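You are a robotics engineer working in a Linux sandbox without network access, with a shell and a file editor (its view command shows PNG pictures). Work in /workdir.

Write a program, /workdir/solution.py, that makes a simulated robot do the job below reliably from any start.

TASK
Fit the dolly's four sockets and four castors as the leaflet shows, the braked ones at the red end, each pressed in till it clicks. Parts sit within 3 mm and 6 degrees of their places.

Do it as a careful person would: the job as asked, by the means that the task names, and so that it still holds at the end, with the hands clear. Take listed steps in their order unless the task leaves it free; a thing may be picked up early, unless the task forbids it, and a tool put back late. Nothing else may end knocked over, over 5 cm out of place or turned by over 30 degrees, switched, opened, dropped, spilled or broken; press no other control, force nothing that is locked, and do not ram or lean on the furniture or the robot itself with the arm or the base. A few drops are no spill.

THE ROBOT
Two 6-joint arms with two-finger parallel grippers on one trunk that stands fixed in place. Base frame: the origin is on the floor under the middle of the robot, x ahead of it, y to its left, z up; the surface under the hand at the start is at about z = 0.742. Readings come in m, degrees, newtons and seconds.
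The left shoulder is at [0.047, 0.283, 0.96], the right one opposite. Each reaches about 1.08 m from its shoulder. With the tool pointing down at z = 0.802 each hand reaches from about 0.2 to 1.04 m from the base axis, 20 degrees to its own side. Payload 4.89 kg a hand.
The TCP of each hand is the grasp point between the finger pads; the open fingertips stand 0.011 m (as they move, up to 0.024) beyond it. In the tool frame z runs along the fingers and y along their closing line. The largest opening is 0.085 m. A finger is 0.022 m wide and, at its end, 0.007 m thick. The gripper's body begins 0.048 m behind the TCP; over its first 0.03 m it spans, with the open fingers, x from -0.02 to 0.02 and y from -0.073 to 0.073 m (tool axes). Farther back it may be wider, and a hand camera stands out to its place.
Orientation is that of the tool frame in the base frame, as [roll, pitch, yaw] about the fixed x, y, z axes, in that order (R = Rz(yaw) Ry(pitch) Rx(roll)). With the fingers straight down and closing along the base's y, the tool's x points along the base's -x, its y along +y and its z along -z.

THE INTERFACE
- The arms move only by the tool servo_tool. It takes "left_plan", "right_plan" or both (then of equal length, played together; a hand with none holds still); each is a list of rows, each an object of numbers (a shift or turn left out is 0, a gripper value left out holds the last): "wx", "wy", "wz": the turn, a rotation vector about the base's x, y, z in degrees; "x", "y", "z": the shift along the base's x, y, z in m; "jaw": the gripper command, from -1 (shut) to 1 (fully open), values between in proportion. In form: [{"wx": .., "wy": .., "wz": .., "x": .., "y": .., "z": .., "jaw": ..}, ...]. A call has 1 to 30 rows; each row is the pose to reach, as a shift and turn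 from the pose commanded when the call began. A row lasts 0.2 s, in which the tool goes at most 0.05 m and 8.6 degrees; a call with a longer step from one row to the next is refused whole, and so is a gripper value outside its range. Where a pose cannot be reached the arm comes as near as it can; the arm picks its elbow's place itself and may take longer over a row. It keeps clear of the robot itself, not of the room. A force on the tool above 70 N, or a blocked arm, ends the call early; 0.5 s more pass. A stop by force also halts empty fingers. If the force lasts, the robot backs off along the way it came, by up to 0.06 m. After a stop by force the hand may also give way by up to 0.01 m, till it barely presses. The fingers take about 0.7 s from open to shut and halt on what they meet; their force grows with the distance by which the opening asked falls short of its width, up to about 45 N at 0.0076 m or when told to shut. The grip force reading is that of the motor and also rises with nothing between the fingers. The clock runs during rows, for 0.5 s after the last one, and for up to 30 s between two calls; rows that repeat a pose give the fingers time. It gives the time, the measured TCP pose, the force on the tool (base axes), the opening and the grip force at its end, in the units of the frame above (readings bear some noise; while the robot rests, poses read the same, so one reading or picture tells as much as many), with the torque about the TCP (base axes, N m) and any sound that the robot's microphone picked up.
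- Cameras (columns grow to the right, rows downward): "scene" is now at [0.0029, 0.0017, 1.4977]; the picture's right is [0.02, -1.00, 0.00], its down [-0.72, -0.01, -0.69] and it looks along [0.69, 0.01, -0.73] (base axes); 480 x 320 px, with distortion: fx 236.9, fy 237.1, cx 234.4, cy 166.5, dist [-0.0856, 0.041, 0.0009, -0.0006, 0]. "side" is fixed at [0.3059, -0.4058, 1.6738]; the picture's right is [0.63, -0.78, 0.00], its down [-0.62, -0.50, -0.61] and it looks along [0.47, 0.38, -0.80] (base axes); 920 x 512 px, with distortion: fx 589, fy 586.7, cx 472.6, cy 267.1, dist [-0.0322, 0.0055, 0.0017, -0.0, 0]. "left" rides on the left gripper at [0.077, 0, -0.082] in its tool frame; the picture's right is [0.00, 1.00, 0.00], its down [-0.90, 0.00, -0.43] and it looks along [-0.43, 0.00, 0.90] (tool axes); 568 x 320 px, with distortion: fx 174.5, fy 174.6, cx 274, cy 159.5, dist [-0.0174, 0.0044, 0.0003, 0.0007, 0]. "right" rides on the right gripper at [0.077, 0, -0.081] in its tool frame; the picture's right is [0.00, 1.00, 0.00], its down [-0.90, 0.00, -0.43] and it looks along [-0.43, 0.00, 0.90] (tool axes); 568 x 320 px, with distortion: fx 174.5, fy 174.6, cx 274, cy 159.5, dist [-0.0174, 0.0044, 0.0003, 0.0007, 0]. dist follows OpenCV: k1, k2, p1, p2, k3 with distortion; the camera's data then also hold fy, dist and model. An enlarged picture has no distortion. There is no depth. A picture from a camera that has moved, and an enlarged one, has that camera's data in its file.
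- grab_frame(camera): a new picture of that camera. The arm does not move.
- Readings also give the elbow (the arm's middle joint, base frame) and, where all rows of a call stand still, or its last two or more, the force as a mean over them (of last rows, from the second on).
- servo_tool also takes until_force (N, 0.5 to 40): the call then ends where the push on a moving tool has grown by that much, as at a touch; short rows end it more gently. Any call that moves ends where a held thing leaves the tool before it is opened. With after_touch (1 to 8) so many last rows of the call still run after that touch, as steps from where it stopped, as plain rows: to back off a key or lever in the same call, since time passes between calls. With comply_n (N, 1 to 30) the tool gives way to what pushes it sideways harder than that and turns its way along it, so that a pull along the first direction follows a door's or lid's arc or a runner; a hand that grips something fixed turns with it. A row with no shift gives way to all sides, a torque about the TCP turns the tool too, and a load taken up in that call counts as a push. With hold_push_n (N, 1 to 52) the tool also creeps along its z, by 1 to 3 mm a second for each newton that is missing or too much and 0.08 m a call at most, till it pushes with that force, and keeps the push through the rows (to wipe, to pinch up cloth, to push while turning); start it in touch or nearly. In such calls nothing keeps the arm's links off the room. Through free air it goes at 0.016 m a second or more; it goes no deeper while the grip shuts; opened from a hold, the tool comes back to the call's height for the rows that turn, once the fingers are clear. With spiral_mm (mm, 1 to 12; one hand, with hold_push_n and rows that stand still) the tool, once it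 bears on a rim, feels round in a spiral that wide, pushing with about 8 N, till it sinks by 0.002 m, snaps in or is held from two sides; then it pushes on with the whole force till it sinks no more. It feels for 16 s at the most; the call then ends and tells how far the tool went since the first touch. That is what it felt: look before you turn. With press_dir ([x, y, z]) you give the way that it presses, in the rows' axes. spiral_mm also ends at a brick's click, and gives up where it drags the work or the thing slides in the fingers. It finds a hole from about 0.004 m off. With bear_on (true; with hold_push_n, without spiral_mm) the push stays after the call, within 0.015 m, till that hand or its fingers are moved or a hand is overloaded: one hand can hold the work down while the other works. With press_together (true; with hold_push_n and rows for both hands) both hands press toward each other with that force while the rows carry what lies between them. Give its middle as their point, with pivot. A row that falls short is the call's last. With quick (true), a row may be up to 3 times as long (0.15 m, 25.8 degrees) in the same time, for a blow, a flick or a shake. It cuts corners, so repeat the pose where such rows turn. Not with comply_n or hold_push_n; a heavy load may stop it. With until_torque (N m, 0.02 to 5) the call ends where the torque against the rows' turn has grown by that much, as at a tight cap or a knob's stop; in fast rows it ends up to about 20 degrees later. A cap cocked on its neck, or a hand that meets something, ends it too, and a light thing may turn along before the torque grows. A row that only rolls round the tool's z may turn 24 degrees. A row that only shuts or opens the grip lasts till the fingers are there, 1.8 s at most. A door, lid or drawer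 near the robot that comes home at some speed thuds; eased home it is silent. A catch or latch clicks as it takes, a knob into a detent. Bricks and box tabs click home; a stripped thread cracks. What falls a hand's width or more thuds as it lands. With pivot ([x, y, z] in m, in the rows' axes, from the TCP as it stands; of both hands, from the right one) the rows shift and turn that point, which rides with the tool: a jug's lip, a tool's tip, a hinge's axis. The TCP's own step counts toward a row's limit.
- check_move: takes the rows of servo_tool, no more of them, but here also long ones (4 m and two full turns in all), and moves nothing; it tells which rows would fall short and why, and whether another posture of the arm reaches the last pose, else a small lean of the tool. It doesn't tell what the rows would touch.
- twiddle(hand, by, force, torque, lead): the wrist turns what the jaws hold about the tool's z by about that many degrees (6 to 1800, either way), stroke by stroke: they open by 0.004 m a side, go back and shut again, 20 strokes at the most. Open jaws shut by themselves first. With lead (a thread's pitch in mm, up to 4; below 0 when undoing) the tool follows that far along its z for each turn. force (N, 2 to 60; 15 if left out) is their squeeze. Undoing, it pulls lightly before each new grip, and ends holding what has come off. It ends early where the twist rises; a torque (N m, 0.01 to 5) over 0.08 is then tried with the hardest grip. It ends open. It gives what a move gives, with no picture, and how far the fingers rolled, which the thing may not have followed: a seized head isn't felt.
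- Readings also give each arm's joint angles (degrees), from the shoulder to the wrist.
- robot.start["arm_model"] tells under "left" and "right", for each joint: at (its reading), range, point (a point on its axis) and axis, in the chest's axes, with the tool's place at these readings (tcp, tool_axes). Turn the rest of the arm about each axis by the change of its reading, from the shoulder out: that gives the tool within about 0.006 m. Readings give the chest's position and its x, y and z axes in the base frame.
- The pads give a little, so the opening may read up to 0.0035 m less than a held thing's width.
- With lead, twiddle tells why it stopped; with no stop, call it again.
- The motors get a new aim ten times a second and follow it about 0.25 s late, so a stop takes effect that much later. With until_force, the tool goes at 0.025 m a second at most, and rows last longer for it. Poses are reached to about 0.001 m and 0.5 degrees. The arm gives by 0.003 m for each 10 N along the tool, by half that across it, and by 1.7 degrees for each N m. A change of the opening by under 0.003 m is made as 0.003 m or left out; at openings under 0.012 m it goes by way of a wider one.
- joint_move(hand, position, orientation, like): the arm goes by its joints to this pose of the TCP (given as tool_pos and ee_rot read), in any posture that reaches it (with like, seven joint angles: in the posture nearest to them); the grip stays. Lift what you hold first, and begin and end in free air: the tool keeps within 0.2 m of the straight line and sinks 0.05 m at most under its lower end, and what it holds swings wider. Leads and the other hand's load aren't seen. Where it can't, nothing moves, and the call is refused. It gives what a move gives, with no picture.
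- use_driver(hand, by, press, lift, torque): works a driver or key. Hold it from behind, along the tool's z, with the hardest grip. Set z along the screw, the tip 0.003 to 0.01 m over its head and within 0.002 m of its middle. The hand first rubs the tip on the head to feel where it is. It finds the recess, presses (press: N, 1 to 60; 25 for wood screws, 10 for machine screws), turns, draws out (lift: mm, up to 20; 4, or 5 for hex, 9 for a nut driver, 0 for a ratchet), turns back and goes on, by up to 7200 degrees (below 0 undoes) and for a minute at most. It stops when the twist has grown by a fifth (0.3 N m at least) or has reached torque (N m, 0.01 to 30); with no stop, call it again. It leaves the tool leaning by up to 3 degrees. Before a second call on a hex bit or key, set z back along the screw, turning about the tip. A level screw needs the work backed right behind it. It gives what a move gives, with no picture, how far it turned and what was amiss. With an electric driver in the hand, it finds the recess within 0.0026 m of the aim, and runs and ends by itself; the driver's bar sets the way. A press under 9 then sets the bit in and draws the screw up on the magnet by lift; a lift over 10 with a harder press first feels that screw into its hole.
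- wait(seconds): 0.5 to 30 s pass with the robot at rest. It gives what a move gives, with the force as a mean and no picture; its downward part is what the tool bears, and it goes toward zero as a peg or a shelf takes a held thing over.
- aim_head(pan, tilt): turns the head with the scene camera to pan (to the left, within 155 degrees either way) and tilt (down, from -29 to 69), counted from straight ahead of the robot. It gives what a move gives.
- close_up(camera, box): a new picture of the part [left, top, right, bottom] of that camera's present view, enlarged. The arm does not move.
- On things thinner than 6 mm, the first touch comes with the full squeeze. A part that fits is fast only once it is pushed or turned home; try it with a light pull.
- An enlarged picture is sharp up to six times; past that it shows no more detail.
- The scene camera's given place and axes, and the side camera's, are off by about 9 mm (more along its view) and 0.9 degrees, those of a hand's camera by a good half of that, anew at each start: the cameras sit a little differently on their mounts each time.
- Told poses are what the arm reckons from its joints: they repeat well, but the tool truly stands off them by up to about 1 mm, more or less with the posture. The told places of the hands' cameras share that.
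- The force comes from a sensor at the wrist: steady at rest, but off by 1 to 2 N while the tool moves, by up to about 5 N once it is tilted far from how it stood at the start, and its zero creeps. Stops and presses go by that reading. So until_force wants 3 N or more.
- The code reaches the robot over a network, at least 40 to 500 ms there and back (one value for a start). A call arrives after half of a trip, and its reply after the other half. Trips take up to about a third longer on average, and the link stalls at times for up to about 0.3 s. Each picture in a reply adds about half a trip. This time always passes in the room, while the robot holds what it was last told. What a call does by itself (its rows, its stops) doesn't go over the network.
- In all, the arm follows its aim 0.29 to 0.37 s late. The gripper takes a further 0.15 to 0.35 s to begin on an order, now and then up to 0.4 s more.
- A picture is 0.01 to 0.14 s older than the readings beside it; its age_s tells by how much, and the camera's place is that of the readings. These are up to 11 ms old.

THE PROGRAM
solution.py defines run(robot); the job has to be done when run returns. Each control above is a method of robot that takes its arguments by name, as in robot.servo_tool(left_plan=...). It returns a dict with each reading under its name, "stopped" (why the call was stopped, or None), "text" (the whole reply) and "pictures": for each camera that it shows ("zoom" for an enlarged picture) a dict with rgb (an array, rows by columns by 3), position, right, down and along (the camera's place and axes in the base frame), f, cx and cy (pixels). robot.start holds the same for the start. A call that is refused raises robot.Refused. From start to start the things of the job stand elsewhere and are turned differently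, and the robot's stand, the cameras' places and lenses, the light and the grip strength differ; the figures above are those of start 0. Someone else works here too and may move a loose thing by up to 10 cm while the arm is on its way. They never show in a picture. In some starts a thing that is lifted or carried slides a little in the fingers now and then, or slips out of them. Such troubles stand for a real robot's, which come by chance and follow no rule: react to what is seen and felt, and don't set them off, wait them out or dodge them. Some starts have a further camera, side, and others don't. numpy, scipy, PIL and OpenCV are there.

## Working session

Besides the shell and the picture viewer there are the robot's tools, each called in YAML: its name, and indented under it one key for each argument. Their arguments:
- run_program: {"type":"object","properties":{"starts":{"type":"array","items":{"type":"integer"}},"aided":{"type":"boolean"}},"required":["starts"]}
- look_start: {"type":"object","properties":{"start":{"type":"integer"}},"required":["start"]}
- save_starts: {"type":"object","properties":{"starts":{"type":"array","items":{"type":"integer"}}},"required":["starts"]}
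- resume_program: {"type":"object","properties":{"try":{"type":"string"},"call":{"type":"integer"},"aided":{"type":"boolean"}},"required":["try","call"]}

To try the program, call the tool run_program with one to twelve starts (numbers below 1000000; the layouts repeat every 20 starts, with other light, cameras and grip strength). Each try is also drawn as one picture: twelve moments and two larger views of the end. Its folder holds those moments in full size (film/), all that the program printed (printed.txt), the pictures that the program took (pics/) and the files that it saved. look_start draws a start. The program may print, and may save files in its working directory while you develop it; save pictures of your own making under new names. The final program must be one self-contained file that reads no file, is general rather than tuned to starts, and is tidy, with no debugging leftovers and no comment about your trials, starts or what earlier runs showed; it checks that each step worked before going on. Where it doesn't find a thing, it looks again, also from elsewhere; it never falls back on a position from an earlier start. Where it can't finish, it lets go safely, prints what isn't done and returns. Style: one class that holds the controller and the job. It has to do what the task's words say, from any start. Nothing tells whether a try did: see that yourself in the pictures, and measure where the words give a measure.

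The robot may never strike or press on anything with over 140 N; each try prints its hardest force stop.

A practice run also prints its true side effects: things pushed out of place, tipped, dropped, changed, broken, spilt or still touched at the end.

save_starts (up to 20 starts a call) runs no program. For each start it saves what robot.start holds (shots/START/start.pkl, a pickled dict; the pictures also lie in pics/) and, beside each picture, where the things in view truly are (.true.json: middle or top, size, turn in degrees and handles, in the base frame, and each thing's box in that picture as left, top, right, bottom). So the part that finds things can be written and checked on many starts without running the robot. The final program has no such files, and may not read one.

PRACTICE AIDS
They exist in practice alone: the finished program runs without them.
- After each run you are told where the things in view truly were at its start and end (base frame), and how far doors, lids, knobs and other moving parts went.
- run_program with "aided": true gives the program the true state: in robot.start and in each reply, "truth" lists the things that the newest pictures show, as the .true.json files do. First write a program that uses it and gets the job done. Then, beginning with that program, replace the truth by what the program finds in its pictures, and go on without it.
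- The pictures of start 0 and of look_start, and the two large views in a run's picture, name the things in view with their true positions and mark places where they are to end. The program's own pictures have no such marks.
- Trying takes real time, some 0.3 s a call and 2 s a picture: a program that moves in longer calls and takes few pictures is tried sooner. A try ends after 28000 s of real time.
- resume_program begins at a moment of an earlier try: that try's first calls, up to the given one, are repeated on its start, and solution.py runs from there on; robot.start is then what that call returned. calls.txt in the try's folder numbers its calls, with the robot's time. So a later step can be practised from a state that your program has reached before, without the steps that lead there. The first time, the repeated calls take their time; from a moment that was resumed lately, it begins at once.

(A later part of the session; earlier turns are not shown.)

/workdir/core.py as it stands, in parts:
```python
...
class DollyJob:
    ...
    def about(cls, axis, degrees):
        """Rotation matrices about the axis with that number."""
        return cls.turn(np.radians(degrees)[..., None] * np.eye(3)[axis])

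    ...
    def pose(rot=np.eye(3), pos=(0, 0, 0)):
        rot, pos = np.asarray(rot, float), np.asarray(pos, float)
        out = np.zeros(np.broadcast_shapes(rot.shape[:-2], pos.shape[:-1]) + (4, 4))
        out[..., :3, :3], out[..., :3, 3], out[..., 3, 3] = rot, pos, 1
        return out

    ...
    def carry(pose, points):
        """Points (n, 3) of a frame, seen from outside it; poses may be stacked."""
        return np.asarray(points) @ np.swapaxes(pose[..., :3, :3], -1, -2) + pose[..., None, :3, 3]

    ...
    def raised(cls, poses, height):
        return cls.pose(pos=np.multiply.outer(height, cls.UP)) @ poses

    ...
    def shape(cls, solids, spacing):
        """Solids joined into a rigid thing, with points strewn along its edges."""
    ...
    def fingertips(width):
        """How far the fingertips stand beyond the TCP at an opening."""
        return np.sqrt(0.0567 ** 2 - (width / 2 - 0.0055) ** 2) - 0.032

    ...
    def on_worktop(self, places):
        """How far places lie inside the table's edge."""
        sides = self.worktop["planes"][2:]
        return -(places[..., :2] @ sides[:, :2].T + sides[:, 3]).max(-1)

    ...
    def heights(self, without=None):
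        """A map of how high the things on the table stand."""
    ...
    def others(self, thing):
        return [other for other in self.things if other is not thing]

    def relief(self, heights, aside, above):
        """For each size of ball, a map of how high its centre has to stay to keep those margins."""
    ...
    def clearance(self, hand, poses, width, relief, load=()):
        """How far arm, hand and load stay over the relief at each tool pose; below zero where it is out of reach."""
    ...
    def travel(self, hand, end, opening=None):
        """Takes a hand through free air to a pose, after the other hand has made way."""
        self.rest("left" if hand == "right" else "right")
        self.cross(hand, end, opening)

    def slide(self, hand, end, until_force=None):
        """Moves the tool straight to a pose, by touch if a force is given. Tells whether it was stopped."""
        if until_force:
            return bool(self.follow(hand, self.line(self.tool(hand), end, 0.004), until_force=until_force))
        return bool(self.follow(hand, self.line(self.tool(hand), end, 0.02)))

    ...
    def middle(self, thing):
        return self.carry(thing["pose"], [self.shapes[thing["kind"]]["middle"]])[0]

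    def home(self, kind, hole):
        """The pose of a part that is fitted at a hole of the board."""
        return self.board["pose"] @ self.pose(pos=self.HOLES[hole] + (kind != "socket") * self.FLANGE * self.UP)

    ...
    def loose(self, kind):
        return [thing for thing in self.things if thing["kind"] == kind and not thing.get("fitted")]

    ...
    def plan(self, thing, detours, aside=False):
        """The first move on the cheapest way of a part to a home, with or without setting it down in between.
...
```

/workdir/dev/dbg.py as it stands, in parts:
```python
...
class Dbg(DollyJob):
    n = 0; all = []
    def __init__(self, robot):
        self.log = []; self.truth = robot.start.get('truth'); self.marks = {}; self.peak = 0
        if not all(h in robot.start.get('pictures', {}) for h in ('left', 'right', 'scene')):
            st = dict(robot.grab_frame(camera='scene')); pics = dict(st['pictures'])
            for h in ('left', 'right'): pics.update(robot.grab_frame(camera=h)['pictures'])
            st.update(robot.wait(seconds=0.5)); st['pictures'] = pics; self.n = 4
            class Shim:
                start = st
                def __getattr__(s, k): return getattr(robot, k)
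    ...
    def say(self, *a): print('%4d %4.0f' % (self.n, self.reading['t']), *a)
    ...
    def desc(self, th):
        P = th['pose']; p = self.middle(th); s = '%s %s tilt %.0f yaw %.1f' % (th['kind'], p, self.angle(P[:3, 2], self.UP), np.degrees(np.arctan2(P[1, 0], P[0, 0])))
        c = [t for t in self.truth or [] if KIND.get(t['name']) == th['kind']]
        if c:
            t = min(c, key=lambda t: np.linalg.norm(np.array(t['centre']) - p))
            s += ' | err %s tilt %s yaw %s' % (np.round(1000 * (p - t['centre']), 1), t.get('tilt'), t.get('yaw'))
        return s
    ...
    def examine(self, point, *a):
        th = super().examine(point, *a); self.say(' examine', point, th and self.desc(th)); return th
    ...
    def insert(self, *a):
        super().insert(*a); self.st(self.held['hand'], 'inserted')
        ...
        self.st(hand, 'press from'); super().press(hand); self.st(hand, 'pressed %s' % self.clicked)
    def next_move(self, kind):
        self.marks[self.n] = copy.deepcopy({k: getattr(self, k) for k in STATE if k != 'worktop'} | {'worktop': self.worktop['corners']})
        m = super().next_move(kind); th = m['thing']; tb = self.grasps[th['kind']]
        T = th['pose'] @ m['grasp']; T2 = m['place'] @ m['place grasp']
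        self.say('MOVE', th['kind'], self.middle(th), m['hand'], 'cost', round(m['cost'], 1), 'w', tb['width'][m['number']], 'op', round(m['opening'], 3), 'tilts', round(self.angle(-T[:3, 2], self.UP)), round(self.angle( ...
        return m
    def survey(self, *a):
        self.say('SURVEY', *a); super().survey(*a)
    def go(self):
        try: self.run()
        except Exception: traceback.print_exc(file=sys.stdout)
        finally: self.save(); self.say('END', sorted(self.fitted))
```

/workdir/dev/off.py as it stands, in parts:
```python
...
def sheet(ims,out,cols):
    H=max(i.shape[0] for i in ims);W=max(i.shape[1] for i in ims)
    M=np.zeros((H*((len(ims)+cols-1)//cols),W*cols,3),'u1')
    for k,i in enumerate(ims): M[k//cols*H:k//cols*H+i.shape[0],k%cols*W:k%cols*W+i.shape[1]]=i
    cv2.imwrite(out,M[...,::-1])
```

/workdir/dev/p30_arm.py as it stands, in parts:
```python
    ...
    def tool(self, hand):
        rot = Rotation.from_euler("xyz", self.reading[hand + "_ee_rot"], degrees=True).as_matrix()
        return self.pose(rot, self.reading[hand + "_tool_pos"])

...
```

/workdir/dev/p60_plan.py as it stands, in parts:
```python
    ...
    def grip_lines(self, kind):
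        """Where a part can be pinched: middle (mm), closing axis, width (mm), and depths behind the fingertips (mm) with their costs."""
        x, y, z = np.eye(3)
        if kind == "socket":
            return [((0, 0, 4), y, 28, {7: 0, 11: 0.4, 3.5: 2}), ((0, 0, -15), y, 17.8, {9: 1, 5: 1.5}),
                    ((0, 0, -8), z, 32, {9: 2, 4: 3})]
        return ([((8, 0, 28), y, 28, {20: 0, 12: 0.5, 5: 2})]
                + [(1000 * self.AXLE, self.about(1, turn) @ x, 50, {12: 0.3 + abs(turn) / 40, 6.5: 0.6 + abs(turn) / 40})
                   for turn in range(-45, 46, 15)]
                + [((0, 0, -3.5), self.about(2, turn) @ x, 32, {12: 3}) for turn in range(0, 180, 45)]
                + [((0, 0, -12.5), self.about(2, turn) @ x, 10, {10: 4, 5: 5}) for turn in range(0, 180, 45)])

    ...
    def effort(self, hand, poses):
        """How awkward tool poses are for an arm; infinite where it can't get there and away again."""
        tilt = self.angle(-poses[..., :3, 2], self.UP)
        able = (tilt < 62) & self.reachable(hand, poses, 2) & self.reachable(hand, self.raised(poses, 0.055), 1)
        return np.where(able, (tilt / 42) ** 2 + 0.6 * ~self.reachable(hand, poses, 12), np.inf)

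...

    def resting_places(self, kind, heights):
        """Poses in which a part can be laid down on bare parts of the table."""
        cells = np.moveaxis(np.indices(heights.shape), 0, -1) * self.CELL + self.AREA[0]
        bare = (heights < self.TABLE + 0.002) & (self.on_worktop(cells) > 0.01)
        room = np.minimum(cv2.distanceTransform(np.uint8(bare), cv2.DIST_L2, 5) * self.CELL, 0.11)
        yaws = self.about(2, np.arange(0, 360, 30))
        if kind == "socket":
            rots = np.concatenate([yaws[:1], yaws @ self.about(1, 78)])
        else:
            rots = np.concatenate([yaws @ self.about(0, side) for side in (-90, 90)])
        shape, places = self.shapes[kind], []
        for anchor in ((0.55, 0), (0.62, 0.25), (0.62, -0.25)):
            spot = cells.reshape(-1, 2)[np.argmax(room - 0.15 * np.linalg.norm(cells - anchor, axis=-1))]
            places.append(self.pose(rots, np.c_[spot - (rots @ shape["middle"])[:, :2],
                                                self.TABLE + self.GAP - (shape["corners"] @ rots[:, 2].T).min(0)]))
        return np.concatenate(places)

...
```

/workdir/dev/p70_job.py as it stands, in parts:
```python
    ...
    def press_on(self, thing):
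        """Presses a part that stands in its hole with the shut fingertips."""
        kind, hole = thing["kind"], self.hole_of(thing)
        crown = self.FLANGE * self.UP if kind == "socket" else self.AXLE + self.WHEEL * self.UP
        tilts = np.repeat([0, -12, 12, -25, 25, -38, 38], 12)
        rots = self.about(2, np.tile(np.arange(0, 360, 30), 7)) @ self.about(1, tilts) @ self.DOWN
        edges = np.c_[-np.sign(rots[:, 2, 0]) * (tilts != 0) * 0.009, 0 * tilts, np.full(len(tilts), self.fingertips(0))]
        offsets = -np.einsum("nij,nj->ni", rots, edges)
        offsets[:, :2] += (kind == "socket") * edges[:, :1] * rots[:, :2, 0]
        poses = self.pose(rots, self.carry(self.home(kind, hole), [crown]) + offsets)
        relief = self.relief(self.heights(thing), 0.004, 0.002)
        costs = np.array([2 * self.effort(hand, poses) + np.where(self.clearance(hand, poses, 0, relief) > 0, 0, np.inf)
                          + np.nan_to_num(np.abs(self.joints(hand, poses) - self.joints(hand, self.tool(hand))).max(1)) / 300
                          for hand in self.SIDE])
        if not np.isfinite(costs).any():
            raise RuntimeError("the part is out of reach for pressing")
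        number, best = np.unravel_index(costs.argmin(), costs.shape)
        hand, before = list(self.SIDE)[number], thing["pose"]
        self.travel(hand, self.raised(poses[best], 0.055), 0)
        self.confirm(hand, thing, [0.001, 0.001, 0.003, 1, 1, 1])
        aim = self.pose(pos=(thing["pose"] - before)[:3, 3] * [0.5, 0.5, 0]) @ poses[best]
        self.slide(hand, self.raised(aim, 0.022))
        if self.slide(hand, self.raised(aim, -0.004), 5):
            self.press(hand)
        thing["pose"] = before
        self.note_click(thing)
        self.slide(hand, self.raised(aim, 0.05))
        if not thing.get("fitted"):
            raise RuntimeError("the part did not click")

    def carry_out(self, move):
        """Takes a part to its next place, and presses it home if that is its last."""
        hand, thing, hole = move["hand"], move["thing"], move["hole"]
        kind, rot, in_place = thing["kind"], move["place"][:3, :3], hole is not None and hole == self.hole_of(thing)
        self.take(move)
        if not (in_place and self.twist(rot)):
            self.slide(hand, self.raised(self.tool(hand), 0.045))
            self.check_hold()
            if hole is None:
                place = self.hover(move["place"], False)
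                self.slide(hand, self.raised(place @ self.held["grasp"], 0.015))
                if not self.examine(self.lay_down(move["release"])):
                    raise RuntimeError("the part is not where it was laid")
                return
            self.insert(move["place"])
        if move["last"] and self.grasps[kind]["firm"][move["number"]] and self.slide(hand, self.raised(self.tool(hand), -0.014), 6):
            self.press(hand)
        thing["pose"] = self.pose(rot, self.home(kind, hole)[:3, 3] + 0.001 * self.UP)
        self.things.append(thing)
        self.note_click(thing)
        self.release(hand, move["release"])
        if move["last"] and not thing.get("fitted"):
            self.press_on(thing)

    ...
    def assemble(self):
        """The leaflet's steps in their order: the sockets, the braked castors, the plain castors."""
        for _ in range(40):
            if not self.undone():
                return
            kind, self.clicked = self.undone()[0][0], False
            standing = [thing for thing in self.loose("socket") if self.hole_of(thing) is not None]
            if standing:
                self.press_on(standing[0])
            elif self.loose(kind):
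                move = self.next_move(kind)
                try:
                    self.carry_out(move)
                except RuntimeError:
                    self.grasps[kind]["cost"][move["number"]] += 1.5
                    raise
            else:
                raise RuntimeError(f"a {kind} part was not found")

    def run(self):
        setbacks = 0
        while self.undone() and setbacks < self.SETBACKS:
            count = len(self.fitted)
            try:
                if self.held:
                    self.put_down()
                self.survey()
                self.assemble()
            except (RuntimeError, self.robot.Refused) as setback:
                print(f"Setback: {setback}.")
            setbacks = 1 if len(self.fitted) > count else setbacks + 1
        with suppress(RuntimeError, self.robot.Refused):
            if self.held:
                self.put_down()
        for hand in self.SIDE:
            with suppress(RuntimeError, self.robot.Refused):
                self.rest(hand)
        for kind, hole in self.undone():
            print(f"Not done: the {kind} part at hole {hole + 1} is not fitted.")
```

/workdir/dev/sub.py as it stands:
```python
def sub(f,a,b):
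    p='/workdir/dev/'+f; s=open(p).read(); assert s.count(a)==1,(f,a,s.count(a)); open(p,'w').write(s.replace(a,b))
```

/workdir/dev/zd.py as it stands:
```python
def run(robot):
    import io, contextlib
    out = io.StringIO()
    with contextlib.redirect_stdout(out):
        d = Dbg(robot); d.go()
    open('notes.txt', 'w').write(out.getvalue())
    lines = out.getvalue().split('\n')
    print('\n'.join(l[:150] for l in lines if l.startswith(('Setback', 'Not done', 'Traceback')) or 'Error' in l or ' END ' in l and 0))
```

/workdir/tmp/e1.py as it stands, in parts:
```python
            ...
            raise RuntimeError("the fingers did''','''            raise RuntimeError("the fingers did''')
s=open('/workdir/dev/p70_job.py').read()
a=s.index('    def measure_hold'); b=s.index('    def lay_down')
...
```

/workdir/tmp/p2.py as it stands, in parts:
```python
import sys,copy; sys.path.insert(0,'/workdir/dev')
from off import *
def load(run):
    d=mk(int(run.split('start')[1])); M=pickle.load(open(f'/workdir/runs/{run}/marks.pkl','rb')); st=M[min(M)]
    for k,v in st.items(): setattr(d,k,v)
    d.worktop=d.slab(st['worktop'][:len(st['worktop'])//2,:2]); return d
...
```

View /workdir/tmp/a.png

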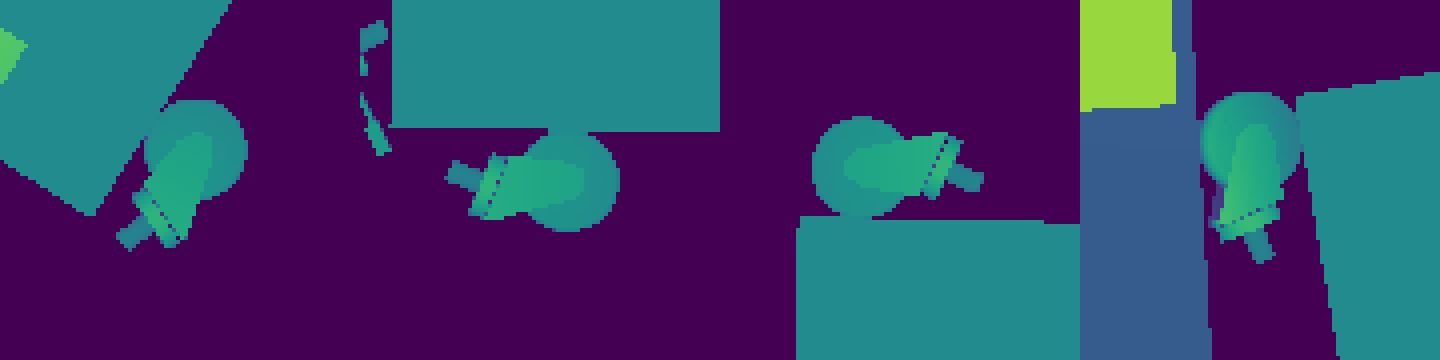

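```bash
cd /workdir/tmp; cat > mc.py <<'E'
from p2 import *
import glob
rng=np.random.default_rng(int(sys.argv[1])); runs=sorted(r.split('/')[-1] for r in glob.glob('/workdir/runs/020*'))
def touching(d,kind,P,H):
    pts=d.carry(P,d.shapes[kind]['points']); c=np.rint((pts[:,:2]-d.AREA[0])/d.CELL).astype(int)
    return (H[c[:,0],c[:,1]]-pts[:,2]).max()>0.001
res=[];ims=[]
for run in runs[int(sys.argv[1])%2::2]:
    d=load(run)
    for k in range(int(sys.argv[2])):
        kind=rng.choice(['plain','braked','plain','socket']); shape=d.shapes[kind]
        base=[t for t in d.things if t['kind'] not in d.PARTS]; keep=d.things; d.things=base; H=d.heights()
        big=d.things[0] if rng.uniform()<.3 else [t for t in base if t['kind']==('pegs' if kind=='socket' else 'rack')][0]
        R=d.about(2,rng.uniform(0,360))@(d.about(1,78) if kind=='socket' else d.about(0,rng.choice([-90,90])))
        u=d.about(2,rng.uniform(0,360))[:,0]; z=d.TABLE-(shape['corners']@R[2]).min()
        for r in np.arange(0.05,0.4,0.001):
            P=d.pose(R,[*(big['pose'][:2,3]+r*u[:2]),z])
            if not touching(d,kind,P,H): break
        th={'kind':kind,'pose':P}; m=d.middle(th)
        if d.on_worktop(m)>0.04 and m[0]<1.0:
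            d.things=base+[th]; c=d.plan(th,True,True)['cost']; res.append((kind,c))
            if not c<np.inf:
                Hh=d.heights(); cc=((m[:2]-d.AREA[0])/d.CELL).astype(int); sub=np.pad(Hh,45,mode='edge')[cc[0]:cc[0]+90,cc[1]:cc[1]+90][::-1,::-1]
                im=cv2.resize(cv2.applyColorMap(np.uint8(((sub-d.TABLE)/0.05).clip(0,1)*255),cv2.COLORMAP_VIRIDIS)[...,::-1],None,fx=2,fy=2,interpolation=0).copy(); cv2.putText(im,'%.2f %.2f'%(m[0],m[1]),(2,12),0,.45,(255,255,255)); ims.append(im)
        d.things=keep
for kind in d.PARTS:
    c=np.array([x for k,x in res if k==kind]); print(kind,len(c),'none',np.sum(~(c<np.inf)),'>12',np.sum(c>12),'>16',np.sum(c>16))
if ims: sheet(ims,'/workdir/tmp/mc%d.png'%(int(sys.argv[1])%2),8)
E
export OMP_NUM_THREADS=1 OPENBLAS_NUM_THREADS=1; rm -f mc?.png; time (python3 mc.py 0 40 & python3 mc.py 1 40; wait)
```

```text
socket 41 none 7 >12 7 >16 7
braked 68 none 5 >12 8 >16 5
plain 129 none 13 >12 22 >16 17
socket 56 none 3 >12 6 >16 3
braked 56 none 5 >12 5 >16 5
plain 125 none 8 >12 14 >16 9
real	6m9.568s
user	11m45.255s
sys	0m12.240s
```

```bash
cd /workdir/tmp; rm -f a.png; python3 -c "
import cv2,numpy as np
cv2.imwrite('a.png',np.vstack([cv2.imread('mc0.png'),cv2.imread('mc1.png')]))"
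```

```text
(no output)
```

View /workdir/tmp/a.png

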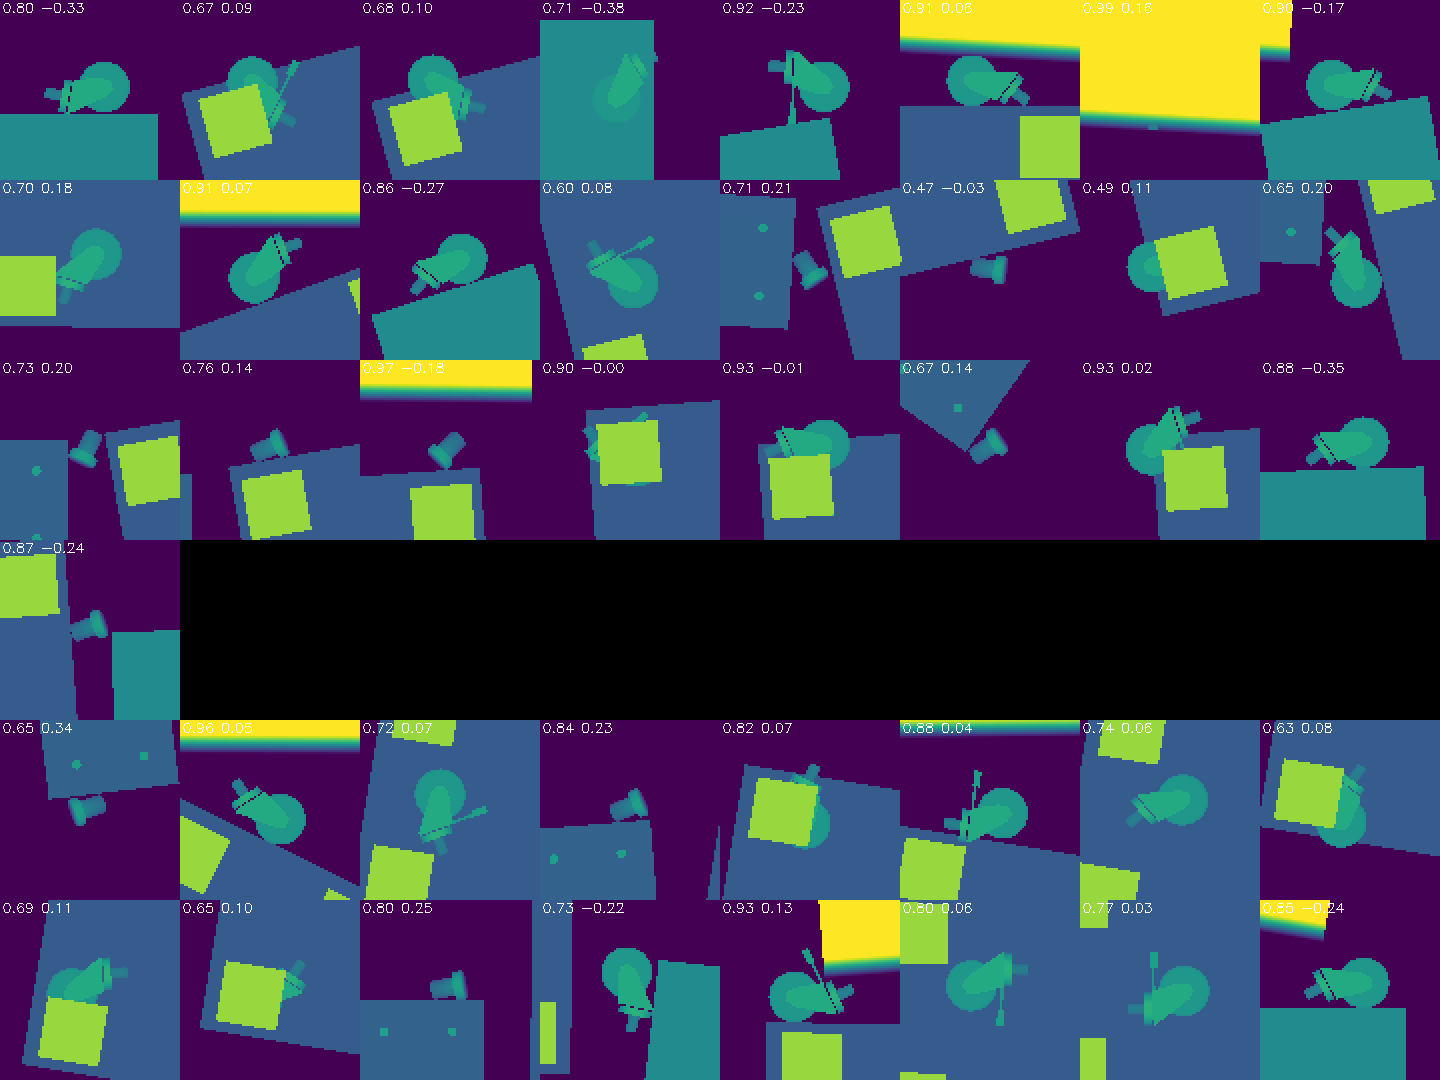

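```bash
cd /workdir; cat > tmp/e3.py <<'E'
import sys; sys.path.insert(0,'/workdir/dev')
from sub import sub
sub('p60_plan.py','{10: 4, 5: 5}) for turn in range(0, 180, 45)])','{10: 4, 5: 5}) for turn in np.arange(0, 180, 22.5)])')
sub('p60_plan.py','''    def resting_places(self, kind, heights):
        """Poses in which a part can be laid down on bare parts of the table."""
        cells = np.moveaxis(np.indices(heights.shape), 0, -1) * self.CELL + self.AREA[0]
        bare = (heights < self.TABLE + 0.002) & (self.on_worktop(cells) > 0.01)
        room = np.minimum(cv2.distanceTransform(np.uint8(bare), cv2.DIST_L2, 5) * self.CELL, 0.11)
''','''    def room(self, heights, level):
        """The places of a map's cells, and how far each is from the table's edge and from what rises over a level."""
        cells = np.moveaxis(np.indices(heights.shape), 0, -1) * self.CELL + self.AREA[0]
        bare = (heights < level + 0.003) & (self.on_worktop(cells) > 0.01)
        return cells, np.minimum(cv2.distanceTransform(np.uint8(bare), cv2.DIST_L2, 5) * self.CELL, 0.11)

    def resting_places(self, kind, heights):
        """Poses in which a part can be laid down on bare parts of the table."""
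        cells, room = self.room(heights, self.TABLE)
''')
s=open('/workdir/dev/p60_plan.py').read()
a=s.index('    def next_move')
s=s[:a]+'''    def next_move(self, kind):
        """The best move for any part of a kind; where there is none, one that clears a neighbour away, or else None."""
        parts = self.loose(kind)
        neighbours = [other for name in self.PARTS for other in self.loose(name)
                      if any(0 < np.linalg.norm(self.middle(other) - self.middle(part)) < 0.08 for part in parts)]
        for things, detours, aside, limit in ((parts, False, False, 5), (parts, True, False, 32), (neighbours, True, True, 16)):
            move = min((self.plan(thing, detours, aside) for thing in things), key=lambda move: move["cost"], default=None)
            if move and move["cost"] < limit:
                return move
        return None

    def fingertip_poses(self, centred):
        """Tool poses that put the lower edge of the shut fingertips at the origin, or their middle over it."""
        tilts = np.repeat([0, -12, 12, -25, 25, -38, 38], 12)
        rots = self.about(2, np.tile(np.arange(0, 360, 30), 7)) @ self.about(1, tilts) @ self.DOWN
        edges = np.c_[-np.sign(rots[:, 2, 0]) * (tilts != 0) * 0.009, 0 * tilts, np.full(len(tilts), self.fingertips(0))]
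        offsets = -np.einsum("nij,nj->ni", rots, edges)
        offsets[:, :2] += centred * edges[:, :1] * rots[:, :2, 0]
        return self.pose(rots, offsets)

    def plan_push(self, thing):
        """The best stroke of the shut fingertips that pushes a part into the open: its cost, hand, start and shift."""
        heights, points = self.heights(thing), self.carry(thing["pose"], self.shapes[thing["kind"]]["points"])
        beside, behind = self.relief(self.heights(), 0.002, 0), self.relief(heights, 0.002, 0.0012)
        room, tips = self.room(heights, points[:, 2].min())[1], self.fingertip_poses(True)
        strokes = []
        for way in self.about(2, np.arange(0, 360, 20))[:, :, 0]:
            slid = points + np.multiply.outer([0.01, 0.025, 0.05], way)[:, None]
            gaps = room[tuple(np.moveaxis((slid[..., :2] - self.AREA[0]) / self.CELL, -1, 0).astype(int))]
            merit = 100 * min(gaps[-1].min(), 0.04) - 30 * np.mean(gaps == 0)
            for depth in (0.0045, 0.008, 0.014):
                level = points[:, 2].max() - depth
                upper = points[points[:, 2] > level - 0.001]
                middle = np.append(upper[:, :2].mean(0), level)
                starts = self.pose(pos=middle + (((upper - middle) @ way).min() - 0.018) * way) @ tips
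                stroke = self.pose(pos=np.multiply.outer([0.015, 0.03, 0.045, 0.06], way))[:, None] @ starts
                for hand in self.SIDE:
                    free = np.minimum(self.clearance(hand, starts, 0, beside), self.clearance(hand, stroke, 0, behind).min(0))
                    costs = np.where(free > 0, 3 * self.effort(hand, starts) - 150 * depth - merit, np.inf)
                    strokes.append((costs.min(), hand, starts[costs.argmin()], 0.06 * way))
        return min(strokes, key=lambda stroke: stroke[0] + self.random.normal(0, 0.3))

'''
open('/workdir/dev/p60_plan.py','w').write(s)
s=open('/workdir/dev/p70_job.py').read()
a=s.index('        tilts = np.repeat'); b=s.index('        relief = self.relief(self.heights(thing), 0.004')
s=s[:a]+'''        poses = self.pose(pos=self.carry(self.home(kind, hole), [crown])[0]) @ self.fingertip_poses(kind == "socket")
'''+s[b:]
s=s.replace('''    def carry_out(self''','''    def nudge(self, parts):
        """Pushes one of some parts, which can't be gripped where they lie, into the open."""
        cost, hand, start, shift, thing = min(((*self.plan_push(thing), thing) for thing in parts), key=lambda push: push[0])
        if cost == np.inf:
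            raise RuntimeError(f"no {thing['kind']} part can be gripped")
        self.travel(hand, self.raised(start, 0.05), 0)
        if not self.slide(hand, start, 6):
            self.slide(hand, self.pose(pos=shift) @ start, 10)
        self.slide(hand, self.raised(self.tool(hand), 0.05))
        self.things = self.others(thing)
        if not self.examine(self.middle(thing) + shift / 2):
            raise RuntimeError("the part is not where it was pushed")

    def carry_out(self''')
a=s.index('            elif self.loose(kind):'); b=s.index('    def run(self)')
s=s[:a]+'''            elif not self.loose(kind):
                raise RuntimeError(f"a {kind} part was not found")
            elif move := self.next_move(kind):
                try:
                    self.carry_out(move)
                except RuntimeError:
                    self.grasps[move["thing"]["kind"]]["cost"][move["number"]] += 1.5
                    raise
            else:
                self.nudge(self.loose(kind))

'''+s[b:]
open('/workdir/dev/p70_job.py','w').write(s)
sub('dbg.py',"m = super().next_move(kind); th =","m = super().next_move(kind)\n        if m is None or (self.force_nudge and m['cost'] > self.force_nudge[kind] and m['thing']['pose'][2, 2] < 0.5 and kind not in self.nudged):\n            self.nudged = self.nudged + [kind]; self.say('NUDGE', [self.desc(t) for t in self.loose(kind)]); self.target = m and m['thing']; return None\n        th =")
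sub('dbg.py',"    n = 0; all = []\n","    n = 0; all = []; force_nudge = None; nudged = []\n    def nudge(self, parts): super().nudge([self.target] if self.target else parts)\n    def plan_push(self, th):\n        r = super().plan_push(th); self.say(' push', round(r[0], 1), r[1], r[2][:3, 3], r[2][:3, 2], r[3], self.desc(th)); return r\n")
E
python3 tmp/e3.py; ./build.sh dbg.py zd.py; python3 --version; cd tmp; python3 - <<'E'
s=open('mc.py').read()
s=s.replace("if not touching(d,kind,P,H): break","if not touching(d,kind,P,H): break\n        else: continue")
s=s.replace("res.append((kind,c))","res.append((kind,c)); t0=time.time()")
s=s.replace("ims.append(im)","ims.append(im)\n                pc,h,S,sh=d.plan_push(th); tip=(S@[0,0,d.fingertips(0),1])[:3]; px=lambda p:tuple(int(x) for x in (90-(p[:2]-m[:2])[::-1]*1000)); cv2.putText(im,'%.1f z%.0f t%.0f'%(pc,1000*(tip[2]-d.TABLE),time.time()-t0),(2,175),0,.45,(255,255,255))\n                if pc<np.inf: cv2.arrowedLine(im,px(tip),px(tip+sh),(255,0,0),2)")
s=s.replace("if d.on_worktop(m)>0.04 and m[0]<1.0:","if d.on_worktop(m)>0.04 and m[0]<1.0 and np.linalg.norm((m-big['pose'][:3,3])[:2])>0.1 and not touching(d,kind,P,H+0.0005):")
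open('mc.py','w').write(s)
E
export OMP_NUM_THREADS=1 OPENBLAS_NUM_THREADS=1; rm -f mc?.png a.png; python3 p2.py 020_start309 020_start303;  time (python3 mc.py 0 36 & python3 mc.py 1 36; wait); python3 -c "
import cv2,numpy as np
cv2.imwrite('a.png',np.vstack([cv2.imread('mc0.png'),cv2.imread('mc1.png')]))"
```

```text
Python 3.13.15
020_start309 [0.64 0.04] sL0 sL0 sL0 sL4 bL1 bR8~ bL-1 pR8~ pL-1 pR19_ pL7~ pL-1 21
020_start303 [0.67 0.04] sL0 sL0 sL0 sL0 bL8~ bL-1 bR15_ bL7~ bL-1 pR19_ pL7~ pL-1 pR20_ pL7~ pL-1 33
socket 11 none 4 >12 4 >16 4
braked 55 none 2 >12 4 >16 2
plain 103 none 5 >12 12 >16 5
socket 19 none 1 >12 2 >16 1
braked 50 none 0 >12 1 >16 0
plain 106 none 1 >12 4 >16 1
real	5m10.303s
user	9m42.446s
sys	0m10.166s
```

View /workdir/tmp/a.png

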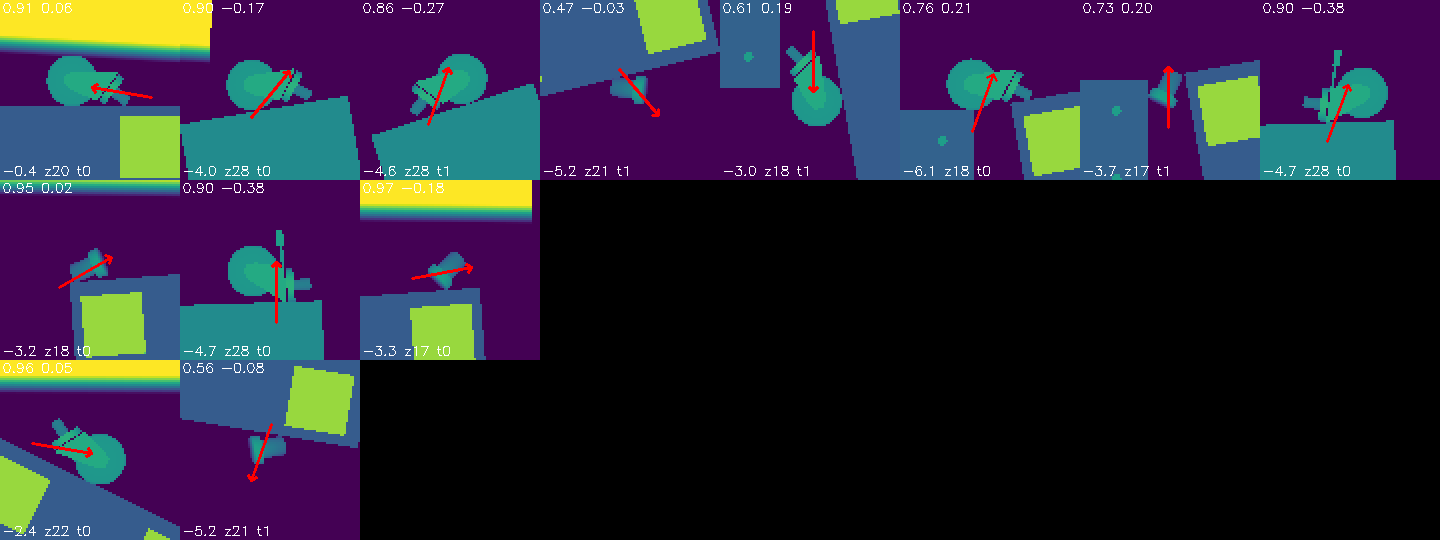

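```bash
cd /workdir; ls; ls dev; wc -l dev/p*.py solution.py; cat build.sh; cat dev/zz_run.py; cat dev/dbg.py; cat dev/zd.py
```

```text
build.sh
core.py
dev
mont.py
pics
runs
shots
solution.py
start0
summ.py
tmp
base.py
dbg.py
exp1.py
exp2.py
exp3.py
exp4.py
exp5.py
exp6.py
exp7.py
exp8.py
exp9.py
models_fit.py
off.py
p00_head.py
p10_geom.py
p15_models.py
p20_fit.py
p25_search.py
p30_arm.py
p40_room.py
p50_look.py
p60_plan.py
p70_job.py
shapefit.py
sub.py
zd.py
zz_run.py
    69 dev/p00_head.py
   127 dev/p10_geom.py
    84 dev/p15_models.py
   136 dev/p20_fit.py
   207 dev/p25_search.py
   124 dev/p30_arm.py
   109 dev/p40_room.py
   141 dev/p50_look.py
   167 dev/p60_plan.py
   269 dev/p70_job.py
  1541 solution.py
  2974 total
#!/bin/bash
# build.sh [extra dev files]  -> solution.py
cd /workdir/dev; cat p[0-9][0-9]_*.py > ../core.py; cat ../core.py "$@" > ../solution.py


def run(robot):
    DollyJob(robot).run()


import pickle, time, traceback, sys, copy
np.set_printoptions(precision=4, suppress=True, linewidth=170)
KIND = {'dolly board': 'board', 'castor holder': 'rack', 'socket holder': 'pegs', 'dolly leaflet': 'leaflet', 'castor socket': 'socket', 'braked castor': 'braked', 'plain castor': 'plain'}
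STATE = ('mount', 'calibrated', 'things', 'surveys', 'surveyed', 'worktop', 'board', 'fitted', 'held', 'clicked')
class Dbg(DollyJob):
    n = 0; all = []; force_nudge = None; nudged = []
    def nudge(self, parts): super().nudge([self.target] if self.target else parts)
    def plan_push(self, th):
        r = super().plan_push(th); self.say(' push', round(r[0], 1), r[1], r[2][:3, 3], r[2][:3, 2], r[3], self.desc(th)); return r
    def __init__(self, robot):
        self.log = []; self.truth = robot.start.get('truth'); self.marks = {}; self.peak = 0
        if not all(h in robot.start.get('pictures', {}) for h in ('left', 'right', 'scene')):
            st = dict(robot.grab_frame(camera='scene')); pics = dict(st['pictures'])
            for h in ('left', 'right'): pics.update(robot.grab_frame(camera=h)['pictures'])
            st.update(robot.wait(seconds=0.5)); st['pictures'] = pics; self.n = 4
            class Shim:
                start = st
                def __getattr__(s, k): return getattr(robot, k)
            super().__init__(Shim())
        else: super().__init__(robot)
    def say(self, *a): print('%4d %4.0f' % (self.n, self.reading['t']), *a)
    def call(self, control, **k):
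        try: r = super().call(control, **k)
        except self.robot.Refused as e:
            self.say('REFUSED', control, e); raise
        self.n += 1
        if r.get('truth'): self.truth = r['truth']
        extra = [l for l in r['text'].split('\n') if not l.startswith(('stop', 't:', 'left_', 'right_', 'chest', 'head pan', 'left joints', 'right joints'))]
        if control in ('servo_tool', 'wait') and (extra or r.get('stopped')):
            h = 'left' if 'left_plan' in k else 'right'
            self.say('     ', sys._getframe(1).f_code.co_name, re.sub(r'stopped in row|hand.: |the force on the tool changed by as much as was asked.*|the force on the tool changed by.*', '', r.get('stopped') or '')[:90], extra or '', np.array(r[h + '_tool_pos']), 'F', np.round(r[h + '_contact_force']).astype(int), 'w', r[h + '_grip_width'])
        return r
    def close_up(self, hand, point, radius):
        v = super().close_up(hand, point, radius); v['n'] = self.n
        f, names = sys._getframe(1), []
        while f and len(names) < 6: names.append(f.f_code.co_name); f = f.f_back
        self.log.append(dict({k: x for k, x in v.items() if k not in ('image', 'screens', 'odds')}, point=np.array(point), mount=self.mount[hand].copy(), truth=self.truth,
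                             tool=self.tool(hand), width=self.width(hand), tag=names, things=copy.deepcopy(self.things), held=copy.deepcopy(self.held)))
        return v
    def save(self): pickle.dump(self.log, open('log.pkl', 'wb')); pickle.dump(self.marks, open('marks.pkl', 'wb'))
    def st(self, h, tag=''):
        r = self.reading
        self.say('   ', tag, np.array(r[h + '_tool_pos']), 'F', np.round(r[h + '_contact_force']).astype(int), 'M', np.round(r[h + '_ft_torque'], 1), 'w', r[h + '_grip_width'])
    def desc(self, th):
        P = th['pose']; p = self.middle(th); s = '%s %s tilt %.0f yaw %.1f' % (th['kind'], p, self.angle(P[:3, 2], self.UP), np.degrees(np.arctan2(P[1, 0], P[0, 0])))
        c = [t for t in self.truth or [] if KIND.get(t['name']) == th['kind']]
        if c:
            t = min(c, key=lambda t: np.linalg.norm(np.array(t['centre']) - p))
            s += ' | err %s tilt %s yaw %s' % (np.round(1000 * (p - t['centre']), 1), t.get('tilt'), t.get('yaw'))
        return s
    def fit(self, *a, **k):
        r = super().fit(*a, **k); self.last = r[1]; self.all = self.all[-8:] + [r[1]]; return r
    def furnish(self, views):
        super().furnish(views)
        for th in self.things[:4]: self.say(' furn', self.desc(th))
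    def calibrate(self, hand):
        super().calibrate(hand); self.say(' calib', hand, round(self.last, 2), self.mount[hand][:3, 3], self.desc(self.board))
    def examine(self, point, *a):
        th = super().examine(point, *a); self.say(' examine', point, th and self.desc(th)); return th
    def confirm(self, hand, thing, *a):
        b = thing['pose']
        try: return super().confirm(hand, thing, *a)
        finally: self.say('  confirm', round(self.last, 2), np.round(1000 * (thing['pose'] - b)[:3, 3], 1), self.desc(thing))
    def take(self, move):
        super().take(move); self.st(move['hand'], 'took')
    def measure_hold(self, *a):
        b = self.held_pose(); self.all = []
        try: super().measure_hold(*a)
        finally:
            if self.held:
                d, ang = self.apart(b, self.held_pose())
                self.say('  hold', np.round(self.all, 2), 'moved %.1f mm %.1f deg' % (1000 * d, ang), self.desc({'kind': self.held['kind'], 'pose': self.held_pose()}))
    def sight_board(self, view):
        P = self.board['pose']
        try:
            P = super().sight_board(view); return P
        finally:
            h = self.carry(np.linalg.inv(self.board['pose']), [self.held_pose()[:3, 3] - [0, 0, 0.06]])
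            self.say('  board', round(self.last, 2), np.round(1000 * (self.carry(P, h) - self.carry(self.board['pose'], h))[0], 1), round(self.apart(P, self.board['pose'])[1], 2))
    def insert(self, *a):
        super().insert(*a); self.st(self.held['hand'], 'inserted')
    def press(self, hand):
        self.st(hand, 'press from'); super().press(hand); self.st(hand, 'pressed %s' % self.clicked)
    def next_move(self, kind):
        self.marks[self.n] = copy.deepcopy({k: getattr(self, k) for k in STATE if k != 'worktop'} | {'worktop': self.worktop['corners']})
        m = super().next_move(kind)
        if m is None or (self.force_nudge and m['cost'] > self.force_nudge[kind] and m['thing']['pose'][2, 2] < 0.5 and kind not in self.nudged):
            self.nudged = self.nudged + [kind]; self.say('NUDGE', [self.desc(t) for t in self.loose(kind)]); self.target = m and m['thing']; return None
        th = m['thing']; tb = self.grasps[th['kind']]
        T = th['pose'] @ m['grasp']; T2 = m['place'] @ m['place grasp']
        self.say('MOVE', th['kind'], self.middle(th), m['hand'], 'cost', round(m['cost'], 1), 'w', tb['width'][m['number']], 'op', round(m['opening'], 3), 'tilts', round(self.angle(-T[:3, 2], self.UP)), round(self.angle(-T2[:3, 2], self.UP)), 'hole', m['hole'], m['last'])
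        return m
    def survey(self, *a):
        self.say('SURVEY', *a); super().survey(*a)
    def go(self):
        try: self.run()
        except Exception: traceback.print_exc(file=sys.stdout)
        finally: self.save(); self.say('END', sorted(self.fitted))
def run(robot):
    import io, contextlib
    out = io.StringIO()
    with contextlib.redirect_stdout(out):
        d = Dbg(robot); d.go()
    open('notes.txt', 'w').write(out.getvalue())
    lines = out.getvalue().split('\n')
    print('\n'.join(l[:150] for l in lines if l.startswith(('Setback', 'Not done', 'Traceback')) or 'Error' in l or ' END ' in l and 0))
```

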